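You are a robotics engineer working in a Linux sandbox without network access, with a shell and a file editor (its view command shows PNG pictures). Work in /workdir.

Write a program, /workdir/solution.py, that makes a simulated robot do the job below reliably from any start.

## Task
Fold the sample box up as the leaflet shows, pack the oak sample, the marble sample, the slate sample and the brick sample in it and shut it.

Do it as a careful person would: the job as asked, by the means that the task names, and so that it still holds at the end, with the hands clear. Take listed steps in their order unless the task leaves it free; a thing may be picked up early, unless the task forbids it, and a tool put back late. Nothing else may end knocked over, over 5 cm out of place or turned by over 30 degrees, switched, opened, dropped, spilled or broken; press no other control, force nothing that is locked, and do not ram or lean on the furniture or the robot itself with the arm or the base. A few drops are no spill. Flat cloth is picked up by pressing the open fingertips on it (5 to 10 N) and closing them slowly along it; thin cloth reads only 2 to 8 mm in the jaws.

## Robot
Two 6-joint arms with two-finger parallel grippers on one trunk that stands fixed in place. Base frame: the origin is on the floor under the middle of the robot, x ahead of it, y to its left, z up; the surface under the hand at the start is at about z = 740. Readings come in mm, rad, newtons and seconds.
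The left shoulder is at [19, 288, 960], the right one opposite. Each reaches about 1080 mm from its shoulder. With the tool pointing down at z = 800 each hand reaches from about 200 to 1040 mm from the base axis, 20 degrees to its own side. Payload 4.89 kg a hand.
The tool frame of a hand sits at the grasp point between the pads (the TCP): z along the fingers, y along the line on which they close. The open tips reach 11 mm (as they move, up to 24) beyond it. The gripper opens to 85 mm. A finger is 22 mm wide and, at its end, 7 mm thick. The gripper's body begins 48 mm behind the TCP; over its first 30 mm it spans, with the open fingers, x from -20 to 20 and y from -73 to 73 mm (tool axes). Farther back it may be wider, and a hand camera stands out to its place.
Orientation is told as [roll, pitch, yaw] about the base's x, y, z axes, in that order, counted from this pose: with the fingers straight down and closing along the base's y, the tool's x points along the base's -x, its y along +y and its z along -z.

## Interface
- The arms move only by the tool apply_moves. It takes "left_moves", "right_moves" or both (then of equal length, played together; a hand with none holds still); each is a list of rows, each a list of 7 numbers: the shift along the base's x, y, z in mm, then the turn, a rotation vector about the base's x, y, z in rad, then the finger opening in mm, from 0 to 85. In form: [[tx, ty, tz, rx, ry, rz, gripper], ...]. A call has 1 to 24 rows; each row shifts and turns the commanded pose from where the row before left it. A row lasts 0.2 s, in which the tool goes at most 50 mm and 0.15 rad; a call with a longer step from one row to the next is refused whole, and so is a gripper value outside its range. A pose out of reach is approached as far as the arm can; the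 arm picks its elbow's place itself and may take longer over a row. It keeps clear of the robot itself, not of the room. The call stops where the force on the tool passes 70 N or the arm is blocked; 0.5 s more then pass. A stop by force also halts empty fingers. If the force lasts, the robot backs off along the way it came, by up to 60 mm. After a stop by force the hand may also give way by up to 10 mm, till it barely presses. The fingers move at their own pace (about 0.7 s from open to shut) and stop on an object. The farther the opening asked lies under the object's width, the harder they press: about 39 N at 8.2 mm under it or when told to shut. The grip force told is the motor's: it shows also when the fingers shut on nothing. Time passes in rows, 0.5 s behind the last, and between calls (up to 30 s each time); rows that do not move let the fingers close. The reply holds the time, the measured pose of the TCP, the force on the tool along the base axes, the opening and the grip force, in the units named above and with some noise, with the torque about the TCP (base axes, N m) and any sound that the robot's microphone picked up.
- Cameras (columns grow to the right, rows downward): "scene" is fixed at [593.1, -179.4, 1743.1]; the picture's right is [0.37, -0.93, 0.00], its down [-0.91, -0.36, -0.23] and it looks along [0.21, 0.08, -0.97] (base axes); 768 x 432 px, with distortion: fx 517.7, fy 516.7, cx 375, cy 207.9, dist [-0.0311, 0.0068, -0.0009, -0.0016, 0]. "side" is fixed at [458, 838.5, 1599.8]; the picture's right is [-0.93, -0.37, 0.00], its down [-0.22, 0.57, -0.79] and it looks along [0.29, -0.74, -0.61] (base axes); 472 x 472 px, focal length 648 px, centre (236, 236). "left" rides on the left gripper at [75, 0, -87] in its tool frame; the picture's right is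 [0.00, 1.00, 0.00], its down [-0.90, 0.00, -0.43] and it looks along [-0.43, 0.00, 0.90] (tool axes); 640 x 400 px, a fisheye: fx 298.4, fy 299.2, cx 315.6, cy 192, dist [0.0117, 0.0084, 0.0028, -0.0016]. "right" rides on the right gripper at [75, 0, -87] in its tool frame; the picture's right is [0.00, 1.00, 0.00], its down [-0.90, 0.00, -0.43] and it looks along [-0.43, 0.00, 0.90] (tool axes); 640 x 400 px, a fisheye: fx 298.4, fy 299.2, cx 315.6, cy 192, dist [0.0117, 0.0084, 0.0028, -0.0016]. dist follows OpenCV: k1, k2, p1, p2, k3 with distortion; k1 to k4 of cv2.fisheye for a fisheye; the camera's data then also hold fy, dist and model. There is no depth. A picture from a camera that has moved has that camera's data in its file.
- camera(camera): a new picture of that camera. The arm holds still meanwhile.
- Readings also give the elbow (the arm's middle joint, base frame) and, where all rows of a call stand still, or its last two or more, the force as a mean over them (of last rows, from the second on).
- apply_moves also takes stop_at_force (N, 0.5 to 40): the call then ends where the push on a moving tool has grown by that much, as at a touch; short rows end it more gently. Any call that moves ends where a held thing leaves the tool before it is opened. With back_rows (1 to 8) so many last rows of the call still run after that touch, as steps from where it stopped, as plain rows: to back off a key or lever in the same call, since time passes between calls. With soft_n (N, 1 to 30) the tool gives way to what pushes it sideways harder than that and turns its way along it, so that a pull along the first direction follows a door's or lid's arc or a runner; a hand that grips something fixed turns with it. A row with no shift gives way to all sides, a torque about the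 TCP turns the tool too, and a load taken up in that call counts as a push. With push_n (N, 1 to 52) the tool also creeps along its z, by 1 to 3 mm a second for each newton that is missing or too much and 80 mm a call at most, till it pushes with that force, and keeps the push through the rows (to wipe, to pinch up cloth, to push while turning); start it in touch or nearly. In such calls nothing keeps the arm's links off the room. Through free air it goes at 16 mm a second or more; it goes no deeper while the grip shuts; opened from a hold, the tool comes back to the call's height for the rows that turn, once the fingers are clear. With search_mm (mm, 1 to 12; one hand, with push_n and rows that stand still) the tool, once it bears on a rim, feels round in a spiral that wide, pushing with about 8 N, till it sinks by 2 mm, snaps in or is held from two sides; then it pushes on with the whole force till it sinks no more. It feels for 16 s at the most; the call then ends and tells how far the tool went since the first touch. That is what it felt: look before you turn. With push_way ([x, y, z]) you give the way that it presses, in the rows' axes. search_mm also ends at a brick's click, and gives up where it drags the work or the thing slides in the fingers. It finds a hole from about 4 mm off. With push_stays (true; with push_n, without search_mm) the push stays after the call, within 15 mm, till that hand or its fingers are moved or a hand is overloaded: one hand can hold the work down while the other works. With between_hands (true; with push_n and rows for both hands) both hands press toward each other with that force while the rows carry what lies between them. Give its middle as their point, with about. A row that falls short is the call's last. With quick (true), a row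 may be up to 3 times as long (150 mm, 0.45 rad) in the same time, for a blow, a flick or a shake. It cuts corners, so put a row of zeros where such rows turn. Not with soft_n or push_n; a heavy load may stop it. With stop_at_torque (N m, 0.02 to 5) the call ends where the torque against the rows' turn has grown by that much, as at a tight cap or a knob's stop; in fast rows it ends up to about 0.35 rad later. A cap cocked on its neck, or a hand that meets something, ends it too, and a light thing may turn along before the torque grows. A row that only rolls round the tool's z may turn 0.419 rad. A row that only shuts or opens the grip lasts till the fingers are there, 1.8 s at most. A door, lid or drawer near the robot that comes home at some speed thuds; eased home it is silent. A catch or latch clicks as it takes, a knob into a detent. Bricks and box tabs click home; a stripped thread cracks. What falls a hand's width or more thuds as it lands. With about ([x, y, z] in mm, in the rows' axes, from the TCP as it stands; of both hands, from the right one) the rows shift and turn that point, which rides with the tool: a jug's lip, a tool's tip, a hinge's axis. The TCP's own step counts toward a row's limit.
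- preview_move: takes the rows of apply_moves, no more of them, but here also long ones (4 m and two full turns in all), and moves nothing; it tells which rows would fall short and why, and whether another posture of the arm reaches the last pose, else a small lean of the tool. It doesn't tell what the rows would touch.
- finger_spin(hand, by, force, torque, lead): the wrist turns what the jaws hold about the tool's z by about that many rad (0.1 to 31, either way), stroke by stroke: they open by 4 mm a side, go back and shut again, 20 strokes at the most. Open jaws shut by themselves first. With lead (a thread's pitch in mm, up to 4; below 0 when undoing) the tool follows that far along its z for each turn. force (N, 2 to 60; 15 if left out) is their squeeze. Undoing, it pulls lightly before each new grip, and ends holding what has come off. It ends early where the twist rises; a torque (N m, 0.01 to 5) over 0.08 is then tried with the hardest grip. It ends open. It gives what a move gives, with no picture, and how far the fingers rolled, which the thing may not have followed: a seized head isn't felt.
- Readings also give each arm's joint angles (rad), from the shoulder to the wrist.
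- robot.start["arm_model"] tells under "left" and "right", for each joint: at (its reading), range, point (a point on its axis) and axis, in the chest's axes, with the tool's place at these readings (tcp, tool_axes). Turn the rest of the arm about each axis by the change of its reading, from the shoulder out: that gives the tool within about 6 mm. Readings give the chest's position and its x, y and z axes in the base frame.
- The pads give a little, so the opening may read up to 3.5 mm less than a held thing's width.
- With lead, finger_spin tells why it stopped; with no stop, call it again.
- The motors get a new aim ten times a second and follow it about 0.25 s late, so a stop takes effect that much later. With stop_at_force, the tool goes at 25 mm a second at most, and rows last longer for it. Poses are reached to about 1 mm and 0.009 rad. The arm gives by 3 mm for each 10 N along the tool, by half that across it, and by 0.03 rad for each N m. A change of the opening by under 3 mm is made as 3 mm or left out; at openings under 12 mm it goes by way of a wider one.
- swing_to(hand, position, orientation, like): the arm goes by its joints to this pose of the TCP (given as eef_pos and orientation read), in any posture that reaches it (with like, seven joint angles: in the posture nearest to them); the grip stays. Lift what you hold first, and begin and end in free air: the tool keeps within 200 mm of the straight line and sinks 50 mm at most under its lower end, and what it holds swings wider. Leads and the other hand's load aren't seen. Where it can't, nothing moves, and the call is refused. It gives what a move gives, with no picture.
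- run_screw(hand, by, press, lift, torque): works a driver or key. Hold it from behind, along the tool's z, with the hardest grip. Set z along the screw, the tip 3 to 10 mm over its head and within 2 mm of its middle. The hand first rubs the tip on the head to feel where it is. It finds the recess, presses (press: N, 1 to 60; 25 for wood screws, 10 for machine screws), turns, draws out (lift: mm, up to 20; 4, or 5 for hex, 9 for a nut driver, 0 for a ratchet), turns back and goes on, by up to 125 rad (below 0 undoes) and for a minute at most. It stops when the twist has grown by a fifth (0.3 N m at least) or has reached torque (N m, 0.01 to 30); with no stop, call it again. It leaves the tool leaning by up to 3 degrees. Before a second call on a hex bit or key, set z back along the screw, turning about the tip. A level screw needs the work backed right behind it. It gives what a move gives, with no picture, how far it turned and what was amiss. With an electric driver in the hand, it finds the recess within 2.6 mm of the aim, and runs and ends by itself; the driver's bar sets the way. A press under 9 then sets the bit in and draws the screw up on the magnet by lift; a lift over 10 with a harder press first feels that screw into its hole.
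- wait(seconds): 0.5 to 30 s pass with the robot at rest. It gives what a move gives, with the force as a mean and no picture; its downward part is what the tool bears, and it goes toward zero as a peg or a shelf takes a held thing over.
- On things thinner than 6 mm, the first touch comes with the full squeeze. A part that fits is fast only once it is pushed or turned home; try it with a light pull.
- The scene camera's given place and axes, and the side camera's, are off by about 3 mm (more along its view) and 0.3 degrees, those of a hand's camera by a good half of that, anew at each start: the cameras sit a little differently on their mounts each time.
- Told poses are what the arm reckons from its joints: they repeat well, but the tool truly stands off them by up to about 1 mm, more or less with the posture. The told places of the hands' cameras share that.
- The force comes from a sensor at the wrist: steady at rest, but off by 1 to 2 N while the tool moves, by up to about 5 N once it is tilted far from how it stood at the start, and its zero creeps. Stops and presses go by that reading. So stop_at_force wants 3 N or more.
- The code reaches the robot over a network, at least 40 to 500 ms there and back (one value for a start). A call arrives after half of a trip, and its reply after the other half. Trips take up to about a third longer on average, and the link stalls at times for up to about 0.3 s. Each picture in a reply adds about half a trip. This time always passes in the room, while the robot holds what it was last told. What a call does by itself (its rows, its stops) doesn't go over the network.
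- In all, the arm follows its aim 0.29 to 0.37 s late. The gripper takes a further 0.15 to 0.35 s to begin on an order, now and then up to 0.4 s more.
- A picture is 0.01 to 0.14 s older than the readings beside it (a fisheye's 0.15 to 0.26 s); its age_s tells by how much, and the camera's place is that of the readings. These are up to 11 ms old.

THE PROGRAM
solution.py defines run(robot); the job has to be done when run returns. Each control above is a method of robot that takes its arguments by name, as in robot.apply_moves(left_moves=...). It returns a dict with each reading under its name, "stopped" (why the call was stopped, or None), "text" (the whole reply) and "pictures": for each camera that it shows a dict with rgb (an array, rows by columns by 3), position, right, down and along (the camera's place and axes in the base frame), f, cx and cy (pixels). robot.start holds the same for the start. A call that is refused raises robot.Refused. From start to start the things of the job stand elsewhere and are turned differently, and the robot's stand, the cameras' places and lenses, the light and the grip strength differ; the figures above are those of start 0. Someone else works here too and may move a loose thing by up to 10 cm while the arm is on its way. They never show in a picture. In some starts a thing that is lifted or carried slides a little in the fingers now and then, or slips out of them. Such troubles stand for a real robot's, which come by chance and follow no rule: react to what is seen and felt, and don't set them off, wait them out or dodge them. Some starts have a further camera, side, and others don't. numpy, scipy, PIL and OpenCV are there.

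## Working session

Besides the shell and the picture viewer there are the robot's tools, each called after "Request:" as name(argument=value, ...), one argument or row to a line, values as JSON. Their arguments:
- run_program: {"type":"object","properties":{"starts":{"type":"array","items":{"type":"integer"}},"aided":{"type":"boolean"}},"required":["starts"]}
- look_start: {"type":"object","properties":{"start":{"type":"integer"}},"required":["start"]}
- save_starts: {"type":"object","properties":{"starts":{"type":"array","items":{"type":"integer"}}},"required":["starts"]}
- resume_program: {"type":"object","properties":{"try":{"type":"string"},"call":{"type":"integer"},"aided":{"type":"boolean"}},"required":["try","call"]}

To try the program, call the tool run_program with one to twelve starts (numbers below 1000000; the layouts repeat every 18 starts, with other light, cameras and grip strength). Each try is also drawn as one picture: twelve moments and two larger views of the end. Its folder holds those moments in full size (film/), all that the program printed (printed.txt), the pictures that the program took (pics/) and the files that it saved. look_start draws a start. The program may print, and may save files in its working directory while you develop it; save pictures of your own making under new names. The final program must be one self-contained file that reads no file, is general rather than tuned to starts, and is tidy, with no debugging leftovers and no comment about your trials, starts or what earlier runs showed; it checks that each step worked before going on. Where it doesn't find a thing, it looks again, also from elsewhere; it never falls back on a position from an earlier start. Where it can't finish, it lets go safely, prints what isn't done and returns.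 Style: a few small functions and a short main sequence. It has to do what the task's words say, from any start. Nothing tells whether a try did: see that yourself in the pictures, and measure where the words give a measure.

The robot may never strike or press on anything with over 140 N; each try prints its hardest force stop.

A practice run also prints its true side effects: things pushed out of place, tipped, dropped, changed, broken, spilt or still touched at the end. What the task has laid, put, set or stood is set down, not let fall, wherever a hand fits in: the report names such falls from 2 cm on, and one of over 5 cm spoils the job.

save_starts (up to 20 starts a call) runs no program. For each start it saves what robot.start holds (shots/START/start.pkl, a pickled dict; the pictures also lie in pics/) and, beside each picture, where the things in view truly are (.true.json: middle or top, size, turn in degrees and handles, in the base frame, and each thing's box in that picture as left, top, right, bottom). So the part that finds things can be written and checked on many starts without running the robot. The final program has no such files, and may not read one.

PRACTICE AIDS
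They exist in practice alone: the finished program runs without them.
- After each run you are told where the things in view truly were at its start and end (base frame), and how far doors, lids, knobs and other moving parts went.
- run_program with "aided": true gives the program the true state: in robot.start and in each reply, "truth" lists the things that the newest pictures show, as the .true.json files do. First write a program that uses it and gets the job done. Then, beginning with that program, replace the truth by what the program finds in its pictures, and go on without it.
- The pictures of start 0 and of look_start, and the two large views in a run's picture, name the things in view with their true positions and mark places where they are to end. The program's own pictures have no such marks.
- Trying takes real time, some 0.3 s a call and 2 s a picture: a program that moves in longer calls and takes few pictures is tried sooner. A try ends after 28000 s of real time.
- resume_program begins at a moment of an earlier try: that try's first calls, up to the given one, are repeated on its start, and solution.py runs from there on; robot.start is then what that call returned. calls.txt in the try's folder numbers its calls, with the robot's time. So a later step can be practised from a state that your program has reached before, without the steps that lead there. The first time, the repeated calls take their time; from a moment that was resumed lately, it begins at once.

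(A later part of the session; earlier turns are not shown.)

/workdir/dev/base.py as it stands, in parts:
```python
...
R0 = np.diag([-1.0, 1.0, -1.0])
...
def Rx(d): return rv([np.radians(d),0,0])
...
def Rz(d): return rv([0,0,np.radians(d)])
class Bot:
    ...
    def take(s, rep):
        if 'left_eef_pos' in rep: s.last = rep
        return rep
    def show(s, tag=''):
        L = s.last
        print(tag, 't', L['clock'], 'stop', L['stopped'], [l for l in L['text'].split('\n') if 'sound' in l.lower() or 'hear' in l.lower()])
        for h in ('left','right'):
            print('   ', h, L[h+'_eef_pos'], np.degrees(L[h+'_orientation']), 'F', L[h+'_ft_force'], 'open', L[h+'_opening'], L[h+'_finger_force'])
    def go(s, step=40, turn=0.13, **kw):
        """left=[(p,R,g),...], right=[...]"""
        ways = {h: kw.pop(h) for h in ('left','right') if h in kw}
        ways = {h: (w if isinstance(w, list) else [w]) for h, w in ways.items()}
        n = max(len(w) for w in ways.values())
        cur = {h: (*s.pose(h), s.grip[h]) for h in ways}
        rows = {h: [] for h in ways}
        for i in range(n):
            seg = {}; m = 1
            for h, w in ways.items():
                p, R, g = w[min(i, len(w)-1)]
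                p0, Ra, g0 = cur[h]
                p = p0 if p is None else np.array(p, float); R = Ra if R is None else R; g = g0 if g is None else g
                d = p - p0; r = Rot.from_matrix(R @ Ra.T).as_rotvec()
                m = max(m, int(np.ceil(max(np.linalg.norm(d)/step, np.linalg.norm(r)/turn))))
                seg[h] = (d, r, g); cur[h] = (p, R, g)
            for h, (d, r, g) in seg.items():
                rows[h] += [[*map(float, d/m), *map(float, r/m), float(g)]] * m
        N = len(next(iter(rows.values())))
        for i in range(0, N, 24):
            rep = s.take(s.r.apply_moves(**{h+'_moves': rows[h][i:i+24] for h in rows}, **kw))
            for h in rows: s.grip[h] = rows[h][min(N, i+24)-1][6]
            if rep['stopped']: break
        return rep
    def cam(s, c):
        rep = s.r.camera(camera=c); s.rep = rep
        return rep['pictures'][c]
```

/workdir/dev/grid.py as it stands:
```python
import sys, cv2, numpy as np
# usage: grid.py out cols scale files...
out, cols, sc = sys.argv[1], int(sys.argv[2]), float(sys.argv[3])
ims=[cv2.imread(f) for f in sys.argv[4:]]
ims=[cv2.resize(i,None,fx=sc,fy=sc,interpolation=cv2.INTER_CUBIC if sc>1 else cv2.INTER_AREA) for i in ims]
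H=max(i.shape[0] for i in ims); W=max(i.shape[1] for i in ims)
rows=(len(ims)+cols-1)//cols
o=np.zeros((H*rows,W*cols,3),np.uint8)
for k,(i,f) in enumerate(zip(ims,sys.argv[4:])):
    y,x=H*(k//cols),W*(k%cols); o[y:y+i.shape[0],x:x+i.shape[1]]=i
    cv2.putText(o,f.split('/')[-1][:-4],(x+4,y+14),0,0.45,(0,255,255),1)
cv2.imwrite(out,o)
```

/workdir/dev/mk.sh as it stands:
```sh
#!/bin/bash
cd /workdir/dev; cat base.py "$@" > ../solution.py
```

View /workdir/v/a.png

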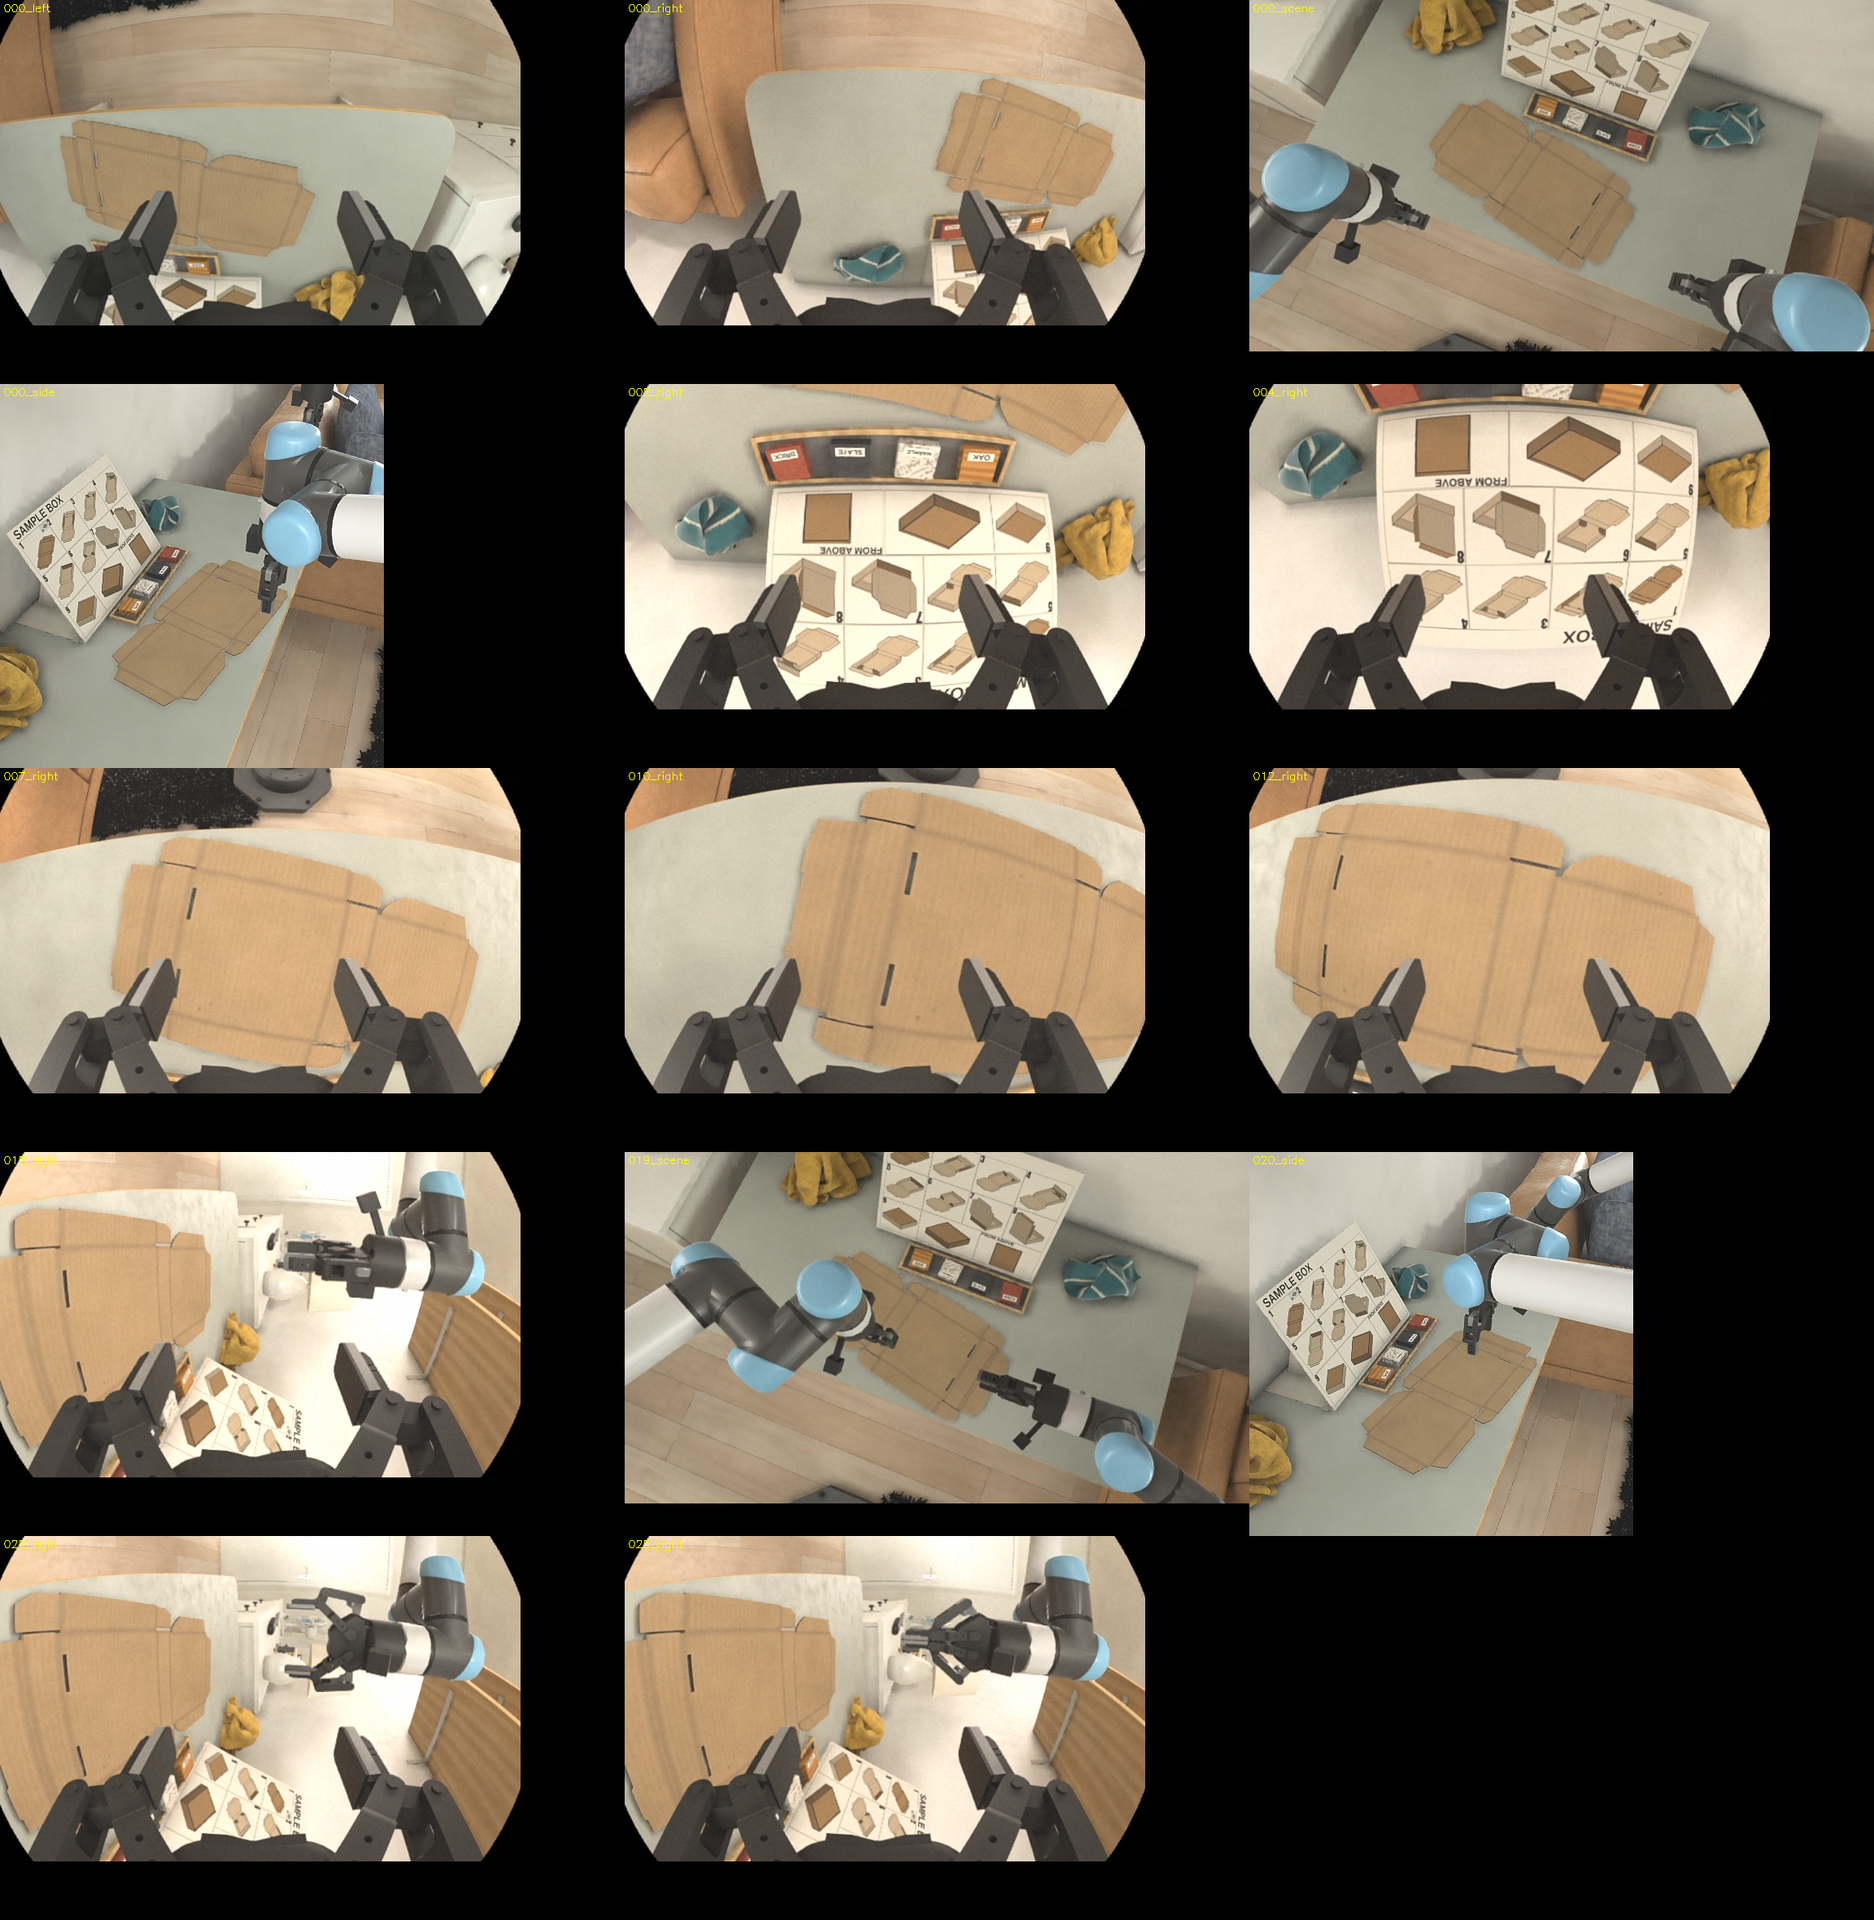

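```bash
cd /workdir; cat > dev/vis.py <<'E'
import numpy as np, cv2, json
def load(f):
    c=json.load(open(f[:-4]+'.json')); c={k:(np.array(v) if isinstance(v,list) else v) for k,v in c.items()}
    c['rgb']=cv2.imread(f)[:,:,::-1].copy(); return c
def project(c,P):
    d=np.asarray(P,float)-c['position']
    x,y,z=d@c['right'],d@c['down'],d@c['along']
    if c.get('model')=='fisheye':
        r=np.hypot(x,y)+1e-9; t=np.arctan2(r,z); k=c['dist']
        s=t*(1+k[0]*t**2+k[1]*t**4+k[2]*t**6+k[3]*t**8)/r
        u,v=x*s,y*s
    else:
        u,v=x/z,y/z
        if 'dist' in c:
            k1,k2,p1,p2,k3=c['dist']; r2=u*u+v*v; s=1+k1*r2+k2*r2**2+k3*r2**3
            u,v=u*s+2*p1*u*v+p2*(r2+2*u*u), v*s+p1*(r2+2*v*v)+2*p2*u*v
    return np.stack([c['cx']+c['f']*u,c['cy']+c.get('fy',c['f'])*v],-1)
def rect(c,o,ex,ey,xr,yr,res):
    X,Y=np.meshgrid(np.arange(*xr,res),np.arange(*yr,res))
    P=np.array(o)+X[...,None]*np.array(ex)+Y[...,None]*np.array(ey)
    uv=project(c,P).astype(np.float32)
    return cv2.remap(c['rgb'],uv[...,0],uv[...,1],cv2.INTER_CUBIC)
def gridlines(im,xr,yr,res,step=10):
    im=im.copy(); o=im.copy()
    for x in np.arange(np.ceil(xr[0]/step)*step,xr[1],step):
        u=int(round((x-xr[0])/res)); cv2.line(o,(u,0),(u,im.shape[0]),(0,0,255) if x%50==0 else (0,255,255),1)
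        if x%50==0: cv2.putText(im,str(int(x)),(u+2,12),0,0.45,(255,0,0),1)
    for y in np.arange(np.ceil(yr[0]/step)*step,yr[1],step):
        u=int(round((y-yr[0])/res)); cv2.line(o,(0,u),(im.shape[1],u),(0,0,255) if y%50==0 else (0,255,255),1)
        if y%50==0: cv2.putText(im,str(int(y)),(2,u-2),0,0.45,(255,0,0),1)
    return cv2.addWeighted(im,0.8,o,0.2,0)
def save(f,im): cv2.imwrite(f,im[:,:,::-1])
E
python3 - <<'E'
import sys; sys.path.insert(0,'dev')
from vis import *
a=cv2.imread('runs/002_start0/pics/004_right.png')[20:340,140:570][::-1,::-1]
cv2.imwrite('v/a.png',cv2.resize(a,None,fx=3.5,fy=3.5,interpolation=cv2.INTER_CUBIC))
t=np.radians(-12); ex=[np.cos(t),np.sin(t),0]; ey=[-np.sin(t),np.cos(t),0]
ims=[]
for f in ['007','012']:
    c=load(f'runs/002_start0/pics/{f}_right.png')
    ims.append(gridlines(rect(c,[753,-121,743],ey,ex,(-200,350),(-140,140),0.333),(-200,350),(-140,140),0.333))
save('v/b.png',np.vstack(ims))
E
```

```text
(no output)
```

View /workdir/v/a.png

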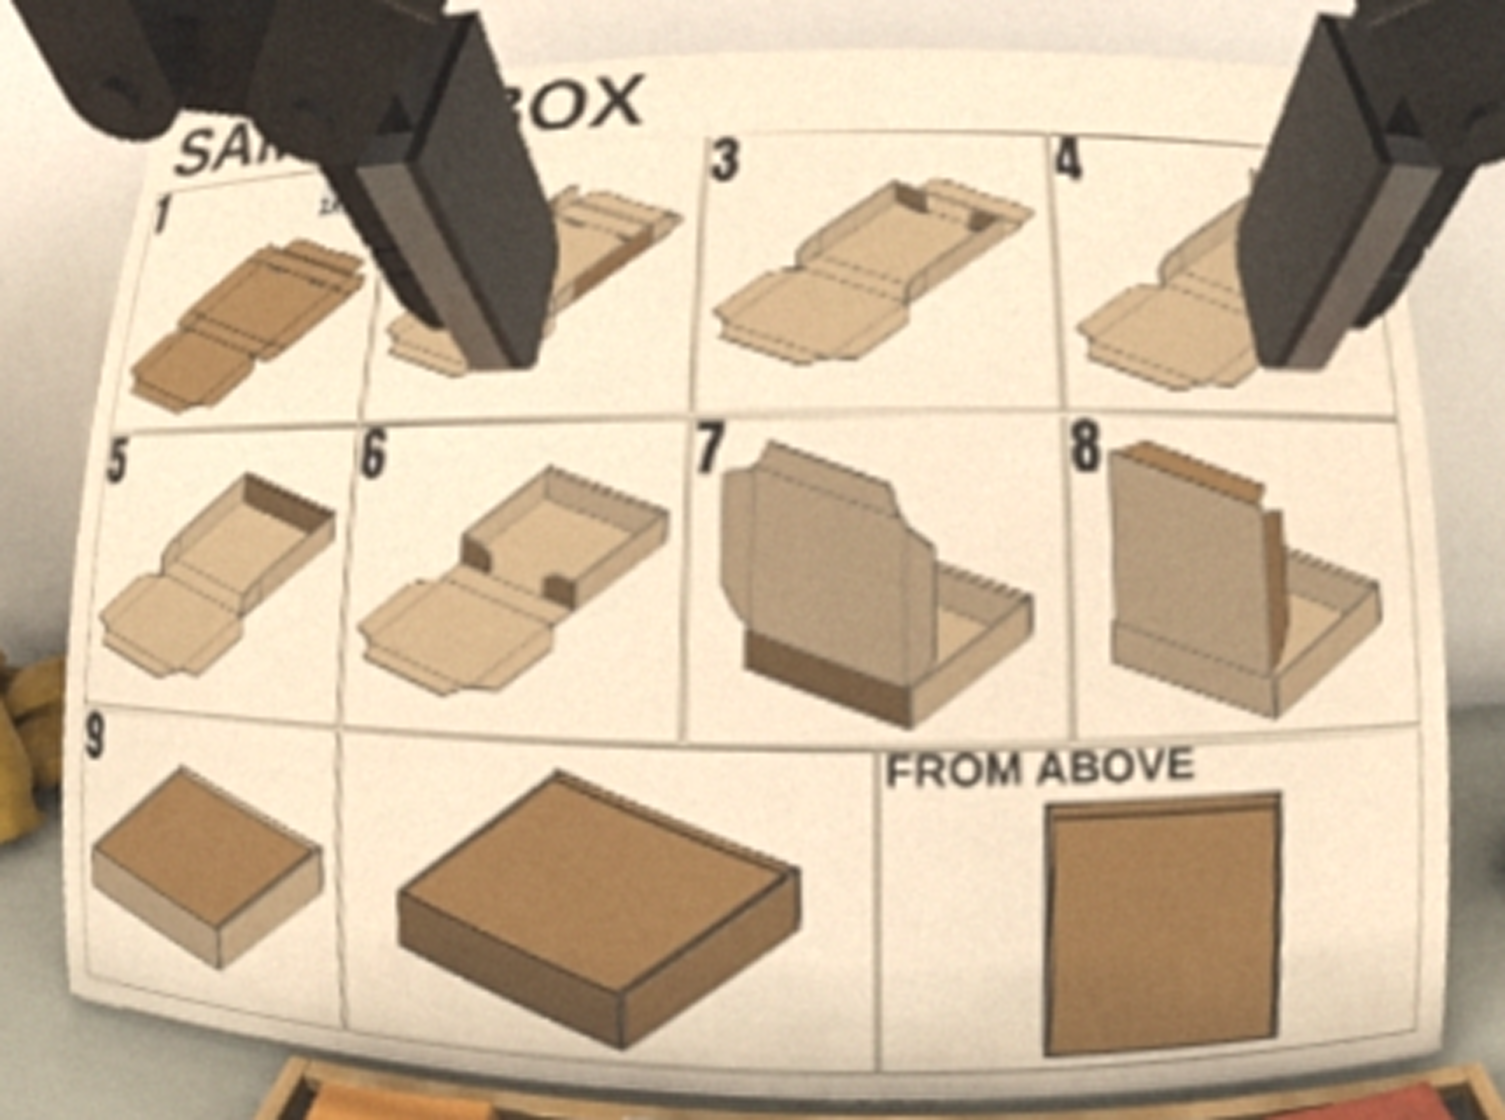

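View /workdir/v/b.png

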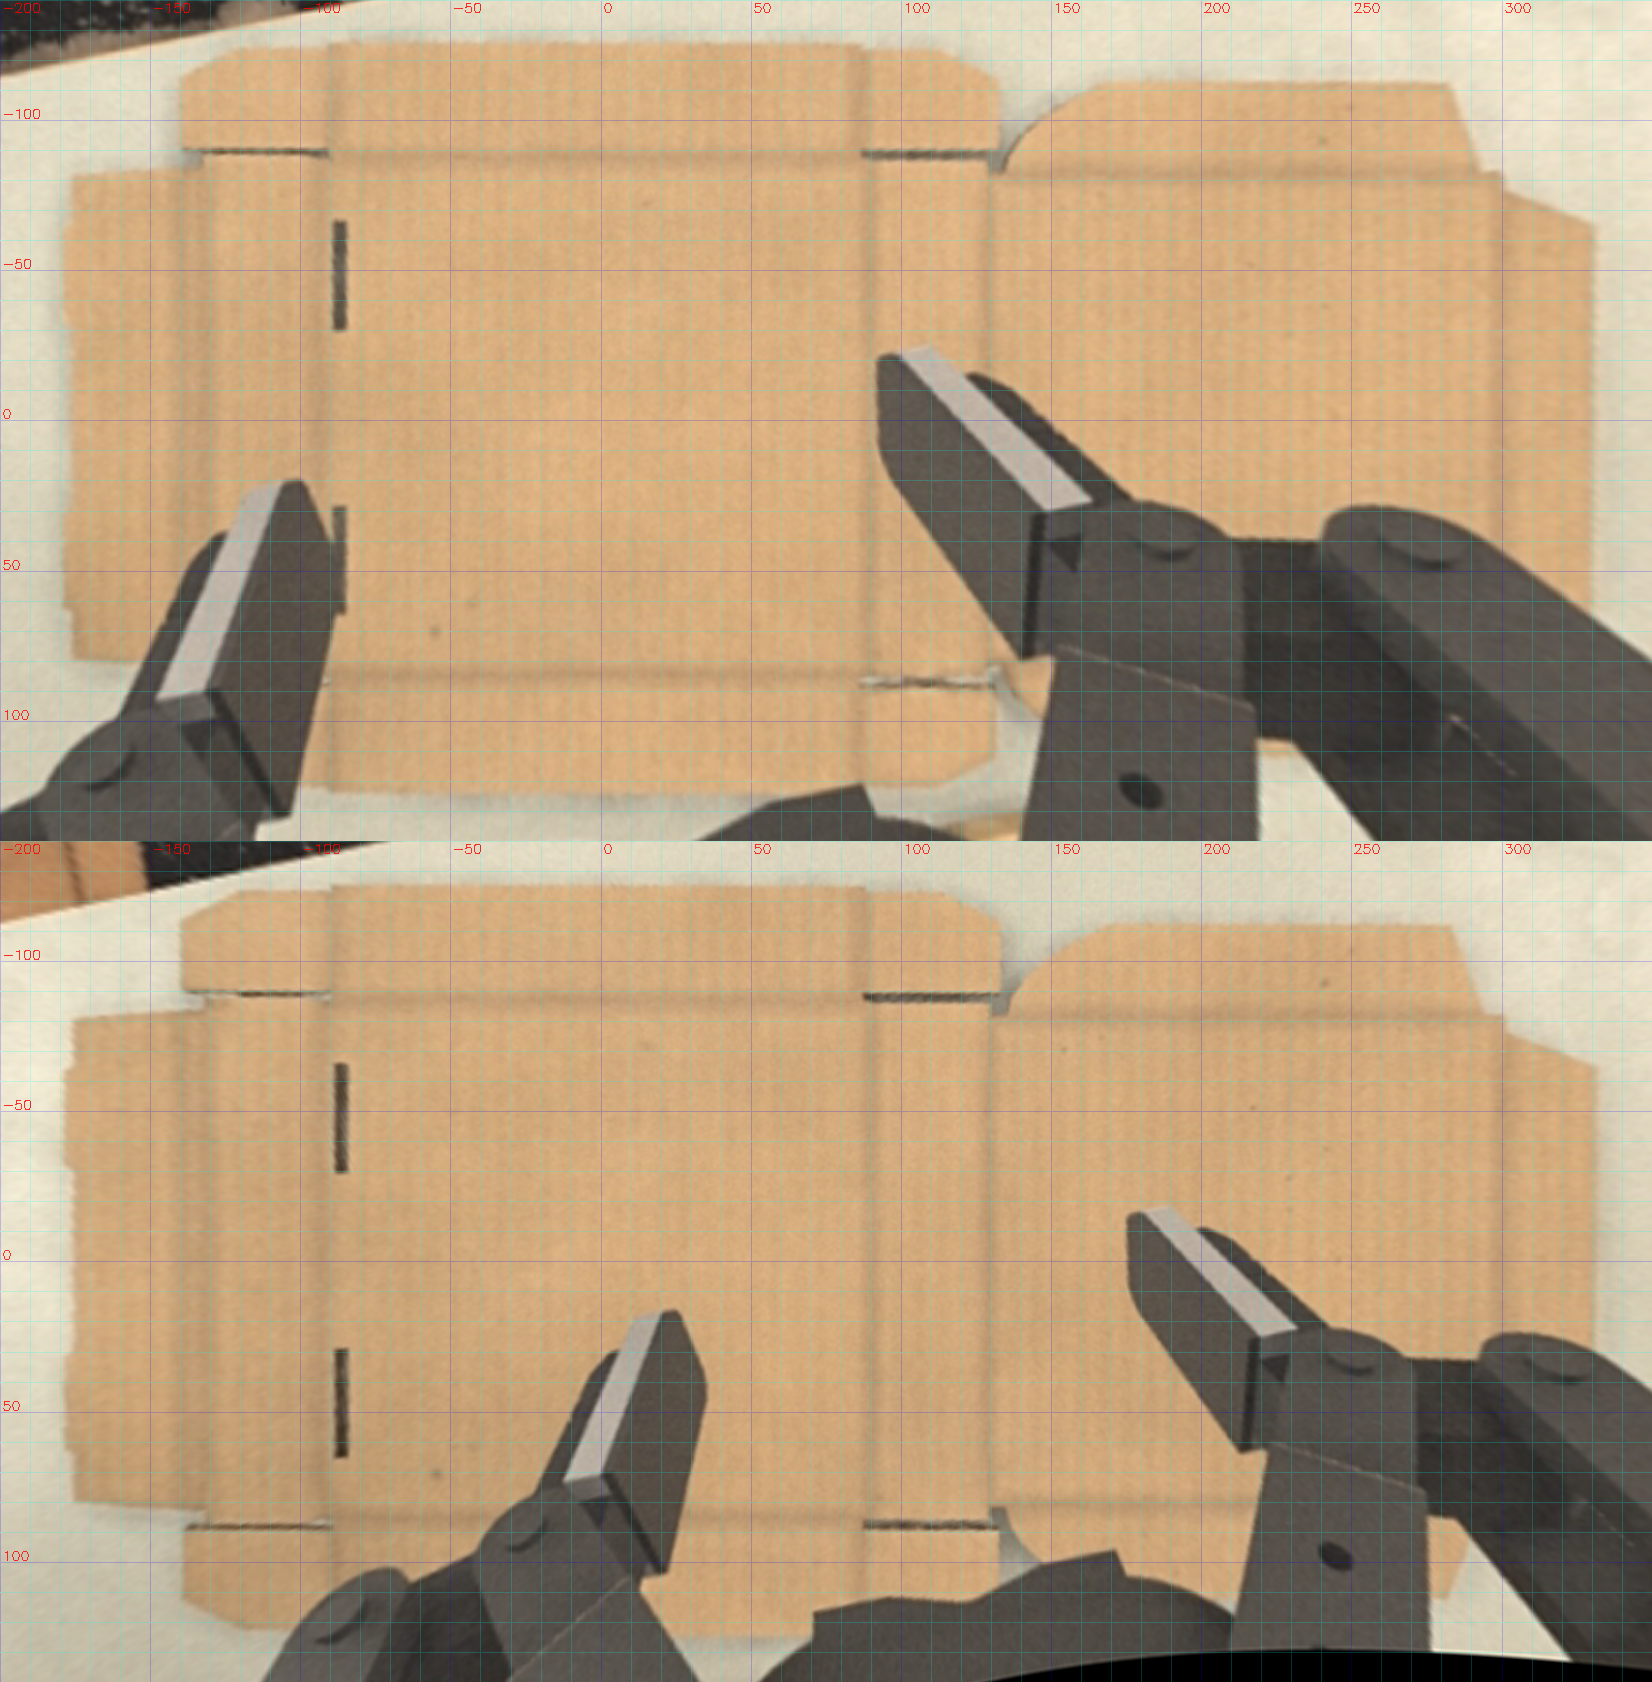

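```bash
cd /workdir; python3 - <<'E'
import json,glob,numpy as np,collections
np.set_printoptions(precision=1,suppress=True)
acc=collections.defaultdict(list)
for s in range(18):
    seen={}
    for f in glob.glob(f'/workdir/shots/{s}/pics/*.true.json'):
        for t in json.load(open(f))['things']: seen[t['name']]=t
    c=np.array(seen['sample box']['centre']); 
    d=np.array(seen['sample box lid flap']['pivot'])-np.array(seen['sample box inner wall']['pivot'])
    a=np.arctan2(d[1],d[0])-np.pi/2
    R=np.array([[np.cos(a),-np.sin(a),0],[np.sin(a),np.cos(a),0],[0,0,1]])
    for n,t in seen.items():
        if 'moves' in t:
            acc[n].append(np.r_[(t['centre']-c)@R,(t['pivot']-c)@R,np.array(t['axis'])@R,(t.get('handles',[c])[0]-c)@R])
for n,v in sorted(acc.items()): print(n[11:].ljust(16),len(v),np.mean(v,0))
E
```

```text
Traceback (most recent call last):
  File "<stdin>", line 9, in <module>
KeyError: 'sample box inner wall'
```

```bash
cd /workdir; python3 - <<'E'
import json,glob,numpy as np,collections
np.set_printoptions(precision=1,suppress=True,linewidth=150)
acc=collections.defaultdict(list)
for s in range(18):
    seen={}
    for f in glob.glob(f'/workdir/shots/{s}/pics/*.true.json'):
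        for t in json.load(open(f))['things']: seen[t['name']]=t
    c=np.array(seen['sample box']['centre']); 
    if 'sample box inner wall' not in seen or 'sample box lid flap' not in seen: continue
    d=np.array(seen['sample box lid flap']['pivot'])-np.array(seen['sample box inner wall']['pivot'])
    a=np.arctan2(d[1],d[0])-np.pi/2
    R=np.array([[np.cos(a),-np.sin(a),0],[np.sin(a),np.cos(a),0],[0,0,1]])
    for n,t in seen.items():
        if 'moves' in t:
            acc[n].append(np.r_[(t['centre']-c)@R,(t['pivot']-c)@R,np.array(t['axis'])@R,(t.get('handles',[c])[0]-c)@R])
for n,v in sorted(acc.items()): print(n[11:].ljust(16),len(v),np.mean(v,0))
E
```

```text
back wall        14 [ -0.1 111.    0.   -0.1  91.5   0.    1.   -0.    0.    0.    0.    0. ]
front wall       12 [  -0.2 -111.3    0.    -0.1  -91.6    0.    -1.    -0.     0.     0.     0.     0. ]
inner wall       16 [  -0.2 -156.8    0.    -0.1 -137.4    0.    -1.    -0.     0.    -0.2 -168.     0. ]
left back ear    14 [-105.9  110.5    0.  -106.8   88.     0.     1.     0.     0.   -97.9  126.5    0. ]
left front ear   15 [-106.  -112.6    0.  -106.8  -88.3    0.    -1.    -0.     0.   -97.9 -130.4    0. ]
left lid wing    15 [ -96.9  219.9    0.   -82.2  217.3    0.    -0.     1.     0.  -105.3  228.1    0. ]
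left side        15 [-106.2   -0.     0.   -86.6    0.1    0.    -0.     1.     0.     0.     0.     0. ]
lid              16 [  0.  217.1   0.   -0.1 130.6   0.    1.    0.    0.    0.    0.    0. ]
lid flap         16 [ -0.2 318.7   0.   -0.1 303.4   0.    1.    0.    0.   -0.  326.6   0. ]
right back ear   4 [105.9 109.9   0.  106.8  87.5   0.    1.   -0.    0.  102.  125.9   0. ]
right front ear  1 [ 105.6 -113.5    0.   106.8  -88.5    0.    -1.     0.     0.   101.1 -131.2    0. ]
right lid wing   8 [ 96.9 219.7   0.   82.3 217.1   0.   -0.   -1.    0.  105.1 228.    0. ]
right side       1 [106.3  -1.2   0.   86.3  -0.4   0.   -0.   -1.    0.    0.    0.    0. ]
wall top         13 [  -0.1 -134.2    0.    -0.1 -130.7    0.    -1.    -0.     0.     0.     0.     0. ]
```

```bash
cd /workdir; python3 - <<'E'
s=open('dev/base.py').read()
a=s.index("    def show(s"); b=s.index("    def go(s")
s=s[:a]+'''    def extra(s, rep=None):
        return [l for l in (rep or s.last)['text'].split('\\n') if not l.startswith(('clock','left_','right_','chest','left joints','right joints','truth'))]
    def show(s, tag='', hands=('left','right')):
        L = s.last
        print(tag, 't', L['clock'], L['stopped'] or '', s.extra() or '', *[f"| {h[0]} {np.array(L[h+'_eef_pos'])} F{np.array(L[h+'_ft_force'])} g{L[h+'_opening']}" for h in hands])
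    def ang(s, cam='scene'):
        s.cam(cam); T = {t['name'].replace('sample box ',''): t for t in s.rep['truth']}
        s.T = getattr(s, 'T', {}); s.T.update(T)
        print('     ', T['sample box']['centre'] if 'sample box' in T else '', T.get('sample box', {}).get('yaw'), T.get('sample box', {}).get('tilt'), ', '.join(f"{n.replace('left ','L').replace('right ','R')} {t['now']:.0f}" for n, t in sorted(T.items()) if 'now' in t))
'''+s[b:]
s+='''
def reach(g): return 11 + np.sqrt(57.5**2 - (37 - (85.4 - g)/2)**2) - 44
def tip(p, R, g=0, off=(0,0,0)):
    return (np.array(p, float) - R @ (np.array([0,0,reach(g)]) + off), R, g)
'''
open('dev/base.py','w').write(s)
E
cat > dev/e2.py <<'E'
def run(robot):
    b = Bot(robot)
    print(robot.start['truth'][0])
    # gripper portraits
    b.go(left=([700,0,950], Rz(90)@R0, 0), right=([700,-300,1000], R0, 85)); b.show()
    Rc = Rx(90)@Rz(90)@R0
    print(Rc)
    b.go(right=([700,-200,900], Rx(65)@Rz(-90)@R0, 85)); b.show(); b.cam('right')
    b.go(right=([700,-120,930], Rx(65)@Rz(-90)@R0, 85)); b.show(); b.cam('right')
    b.go(left=(None,None,85)); b.cam('right')
    b.go(left=(None,R0,0)); b.show(); b.cam('right')
    b.go(right=([700,-300,1000], R0, 0)); b.show()
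    # touch
    b.go(left=tip([731,-86,755], R0), right=tip([731,-420,755], R0)); b.show()
    b.go(left=tip([731,-86,735], R0), stop_at_force=3, step=2); b.show()
    b.take(robot.wait(seconds=0.5)); b.show()
    b.go(right=tip([731,-420,735], R0), stop_at_force=3, step=2); b.show()
    b.take(robot.wait(seconds=0.5)); b.show()
    for i in range(6):
        b.take(robot.apply_moves(right_moves=[[0,0,-0.5 if i<3 else 1,0,0,0,0]]+[[0]*7]*3)); b.show()
E
dev/mk.sh e2.py
```

```text
(no output)
```

Request:
run_program(
  starts=[2],
  aided=true,
)

```text
start 2: the program ran to its end; ended at 36 s after 21 calls; force stops 0; side effects: sample box is still touched; picture: runs/003_start2/film.png
truly, at the start (base frame, mm): sample box middle [731.0, -86.0, 741.0], turned 1.0 degrees; oak sample middle [958.0, 83.0, 753.0], turned -87.0 degrees; sample box inside top [731.0, -84.0, 743.0], turned 1.0 degrees; marble sample middle [958.0, 4.0, 753.0], turned -94.0 degrees; slate sample middle [958.0, -75.0, 753.0], turned -92.0 degrees; brick sample middle [958.0, -154.0, 753.0], turned -85.0 degrees; sample box lid flap middle [723.0, 233.0, 741.0], turned to 0.0 degrees (shut 90.0, open 0.0); sample box left lid wing middle [629.0, 131.0, 741.0], turned to 0.0 degrees (shut 90.0, open 0.0); sample box lid middle [726.0, 131.0, 741.0], turned to 0.0 degrees (shut 90.0, open 0.0); sample box left front ear middle [628.0, -201.0, 741.0], turned to 0.0 degrees (shut 90.0, open 0.0); sample box inner wall middle [735.0, -243.0, 741.0], turned to 0.0 degrees (shut 90.0, open 0.0); sample box wall top middle [735.0, -220.0, 741.0], turned to 0.0 degrees (shut 90.0, open 0.0); sample box front wall middle [734.0, -197.0, 741.0], turned to -0.0 degrees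 (shut 90.0, open 0.0); sample box right lid wing middle [822.0, 136.0, 741.0], turned to 0.0 degrees (shut 90.0, open 0.0); sample box left side middle [625.0, -89.0, 741.0], turned to 0.0 degrees (shut 90.0, open 0.0); sample box left back ear middle [622.0, 22.0, 741.0], turned to 0.0 degrees (shut 90.0, open 0.0)
truly, at the end (base frame, mm): sample box middle [731.0, -86.0, 742.0], turned 1.0 degrees; oak sample middle [958.0, 83.0, 753.0], turned -87.0 degrees; sample box inside top [731.0, -84.0, 743.0], turned 1.0 degrees; marble sample middle [958.0, 4.0, 753.0], turned -94.0 degrees; slate sample middle [958.0, -75.0, 753.0], turned -92.0 degrees; brick sample middle [958.0, -154.0, 753.0], turned -85.0 degrees; sample box left side middle [625.0, -89.0, 741.0], turned to -0.0 degrees (shut 90.0, open 0.0); sample box right side middle [837.0, -83.0, 741.0], turned to -0.0 degrees (shut 90.0, open 0.0); sample box front wall middle [734.0, -197.0, 742.0], turned to 0.0 degrees (shut 90.0, open 0.0); sample box back wall middle [728.0, 25.0, 741.0], turned to -0.0 degrees (shut 90.0, open 0.0); sample box wall top middle [735.0, -220.0, 742.0], turned to -0.0 degrees (shut 90.0, open 0.0); sample box left back ear middle [623.0, 22.0, 742.0], turned to 0.0 degrees (shut 90.0, open 0.0); sample box right back ear middle [834.0, 27.0, 742.0], turned to 0.0 degrees (shut 90.0, open 0.0); sample box left front ear middle [628.0, -201.0, 742.0], turned to 0.0 degrees (shut 90.0, open 0.0); sample box right front ear middle [840.0, -196.0, 742.0], turned to 0.0 degrees (shut 90.0, open 0.0); sample box inner wall middle [735.0, -243.0, 742.0], turned to -0.0 degrees (shut 90.0, open 0.0)
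truly, parts that move: sample box lid flap turns from 90 (shut) to 0 (open) degrees: 0 at the start, 0 to 0 on the way, 0 at the end; sample box left lid wing turns from 90 (shut) to 0 (open) degrees: 0 at the start, 0 to 0 on the way, 0 at the end; sample box lid turns from 90 (shut) to 0 (open) degrees: 0 at the start, 0 to 0 on the way, 0 at the end; sample box left front ear turns from 90 (shut) to 0 (open) degrees: 0 at the start, 0 to 0 on the way, 0 at the end; sample box inner wall turns from 90 (shut) to 0 (open) degrees: 0 at the start, 0 to 0 on the way, -0 at the end; sample box wall top turns from 90 (shut) to 0 (open) degrees: 0 at the start, 0 to 0 on the way, -0 at the end; sample box front wall turns from 90 (shut) to 0 (open) degrees: -0 at the start, -0 to -0 on the way, 0 at the end; sample box right lid wing turns from 90 (shut) to 0 (open) degrees: 0 at the start, 0 to 0 on the way, 0 at the end
me': 'sample box', 'centre': [731.0, -86.0, 741.0], 'size': [173.0, 183.0, 3.0], 'yaw': 1.0, 'tilt': 0, 'foot_top_z': [740.0, 743.0]}
 t 3.3   | l [699.5  -0.  950. ] F[-0.2  0.5  0.5] g0.0 | r [ 700.  -299.9 1000.1] F[-0.5  0.5  0. ] g85.1
[[-0. -1.  0.]
 [-0.  0.  1.]
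 [-1.  0. -0.]]
 t 7.0   | l [699.5   0.4 949.9] F[0.5 0.4 0. ] g0.0 | r [ 700.5 -199.6  899.4] F[-0.6 -0.2  0.3] g85.1
 t 8.4   | l [699.5   0.5 949.8] F[ 0.1  0.3 -0.4] g0.0 | r [ 699.4 -119.9  930. ] F[-1.  -0.5  0.3] g85.1
 t 13.9   | l [699.2   0.7 949.1] F[0.8 0.5 0. ] g0.0 | r [ 699.6 -120.   929.9] F[-1.1  0.   0.5] g85.1
 t 17.7   | l [699.1   0.6 949.1] F[0.2 0.  0.3] g0.0 | r [ 699.9 -300.  1000.6] F[-0.3  0.4 -0.2] g0.0
 t 19.9   | l [731.9 -86.5 779.7] F[0.2 0.7 0.4] g0.0 | r [ 730.6 -420.3  778.8] F[ 0.5 -0.2 -0.2] g0.0
 t 22.3 stopped in row 9 (left hand): the force on the tool changed by as much as was asked; the commanded pose now lies on the row's line, as far along as the tool got ["stopped in row 9 (left hand): the force on the tool changed by as much as was asked; the commanded pose now lies on the row's line, as far along as the tool got"] | l [730.8 -86.4 766.9] F[0.5 0.1 1.1] g0.0 | r [ 730.5 -419.8  779.2] F[ 0.   0.  -0.4] g0.0
 t 23.4   | l [730.9 -86.4 766.9] F[0.6 0.1 0.5] g0.0 | r [ 730.5 -419.8  779.2] F[ 0.1  0.  -0.4] g0.0
 t 25.9 stopped in row 10 (right hand): the force on the tool changed by as much as was asked; the commanded pose now lies on the row's line, as far along as the tool got ["stopped in row 10 (right hand): the force on the tool changed by as much as was asked; the commanded pose now lies on the row's line, as far along as the tool got"] | l [730.9 -86.3 766.9] F[0.7 0.3 0.5] g0.0 | r [ 730.5 -419.9  764.2] F[0.4 0.1 1. ] g0.0
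 t 27.0   | l [730.9 -86.3 766.9] F[ 0.3 -0.1  0.6] g0.0 | r [ 730.6 -419.9  764.2] F[ 0.2 -0.1  0.5] g0.0
 t 28.5   | l [730.9 -86.3 766.9] F[0.6 0.3 0.7] g0.0 | r [ 730.6 -419.9  764.2] F[ 0.3 -0.2  0.4] g0.0
 t 30.0   | l [730.8 -86.3 766.9] F[0.6 0.  0.5] g0.0 | r [ 730.6 -419.9  764.2] F[0.2 0.  3.1] g0.0
 t 31.4   | l [730.8 -86.3 766.9] F[0.6 0.2 0.5] g0.0 | r [ 730.6 -419.9  764.2] F[ 0.  -0.2  2.9] g0.0
 t 32.9   | l [730.8 -86.3 766.9] F[ 0.6 -0.1  0.7] g0.0 | r [ 730.6 -419.9  764.2] F[0.1 0.  2.9] g0.0
 t 34.4   | l [730.9 -86.3 766.9] F[0.4 0.  0.6] g0.0 | r [ 730.6 -419.9  764.2] F[ 0.1 -0.2  0.2] g0.0
 t 35.9   | l [730.9 -86.3 766.9] F[0.7 0.2 0.6] g0.0 | r [ 730.5 -419.8  765.1] F[ 0.1 -0.1  0.1] g0.0
```

```bash
cd /workdir; R=$(ls -d runs/*/ | tail -1); cat $R/printed.txt | cut -c1-330; python3 dev/grid.py v/a.png 2 1.3 $(ls $R/pics/*right.png | tail -4)
```

```text
{'name': 'sample box', 'centre': [731.0, -86.0, 741.0], 'size': [173.0, 183.0, 3.0], 'yaw': 1.0, 'tilt': 0, 'foot_top_z': [740.0, 743.0]}
 t 3.3   | l [699.5  -0.  950. ] F[-0.2  0.5  0.5] g0.0 | r [ 700.  -299.9 1000.1] F[-0.5  0.5  0. ] g85.1
[[-0. -1.  0.]
 [-0.  0.  1.]
 [-1.  0. -0.]]
 t 7.0   | l [699.5   0.4 949.9] F[0.5 0.4 0. ] g0.0 | r [ 700.5 -199.6  899.4] F[-0.6 -0.2  0.3] g85.1
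 t 8.4   | l [699.5   0.5 949.8] F[ 0.1  0.3 -0.4] g0.0 | r [ 699.4 -119.9  930. ] F[-1.  -0.5  0.3] g85.1
 t 13.9   | l [699.2   0.7 949.1] F[0.8 0.5 0. ] g0.0 | r [ 699.6 -120.   929.9] F[-1.1  0.   0.5] g85.1
 t 17.7   | l [699.1   0.6 949.1] F[0.2 0.  0.3] g0.0 | r [ 699.9 -300.  1000.6] F[-0.3  0.4 -0.2] g0.0
 t 19.9   | l [731.9 -86.5 779.7] F[0.2 0.7 0.4] g0.0 | r [ 730.6 -420.3  778.8] F[ 0.5 -0.2 -0.2] g0.0
 t 22.3 stopped in row 9 (left hand): the force on the tool changed by as much as was asked; the commanded pose now lies on the row's line, as far along as the tool got ["stopped in row 9 (left hand): the force on the tool changed by as much as was asked; the commanded pose now lies on the row's line, as far along as the tool go
 t 23.4   | l [730.9 -86.4 766.9] F[0.6 0.1 0.5] g0.0 | r [ 730.5 -419.8  779.2] F[ 0.1  0.  -0.4] g0.0
 t 25.9 stopped in row 10 (right hand): the force on the tool changed by as much as was asked; the commanded pose now lies on the row's line, as far along as the tool got ["stopped in row 10 (right hand): the force on the tool changed by as much as was asked; the commanded pose now lies on the row's line, as far along as the too
 t 27.0   | l [730.9 -86.3 766.9] F[ 0.3 -0.1  0.6] g0.0 | r [ 730.6 -419.9  764.2] F[ 0.2 -0.1  0.5] g0.0
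 t 28.5   | l [730.9 -86.3 766.9] F[0.6 0.3 0.7] g0.0 | r [ 730.6 -419.9  764.2] F[ 0.3 -0.2  0.4] g0.0
 t 30.0   | l [730.8 -86.3 766.9] F[0.6 0.  0.5] g0.0 | r [ 730.6 -419.9  764.2] F[0.2 0.  3.1] g0.0
 t 31.4   | l [730.8 -86.3 766.9] F[0.6 0.2 0.5] g0.0 | r [ 730.6 -419.9  764.2] F[ 0.  -0.2  2.9] g0.0
 t 32.9   | l [730.8 -86.3 766.9] F[ 0.6 -0.1  0.7] g0.0 | r [ 730.6 -419.9  764.2] F[0.1 0.  2.9] g0.0
 t 34.4   | l [730.9 -86.3 766.9] F[0.4 0.  0.6] g0.0 | r [ 730.6 -419.9  764.2] F[ 0.1 -0.2  0.2] g0.0
 t 35.9   | l [730.9 -86.3 766.9] F[0.7 0.2 0.6] g0.0 | r [ 730.5 -419.8  765.1] F[ 0.1 -0.1  0.1] g0.0
```

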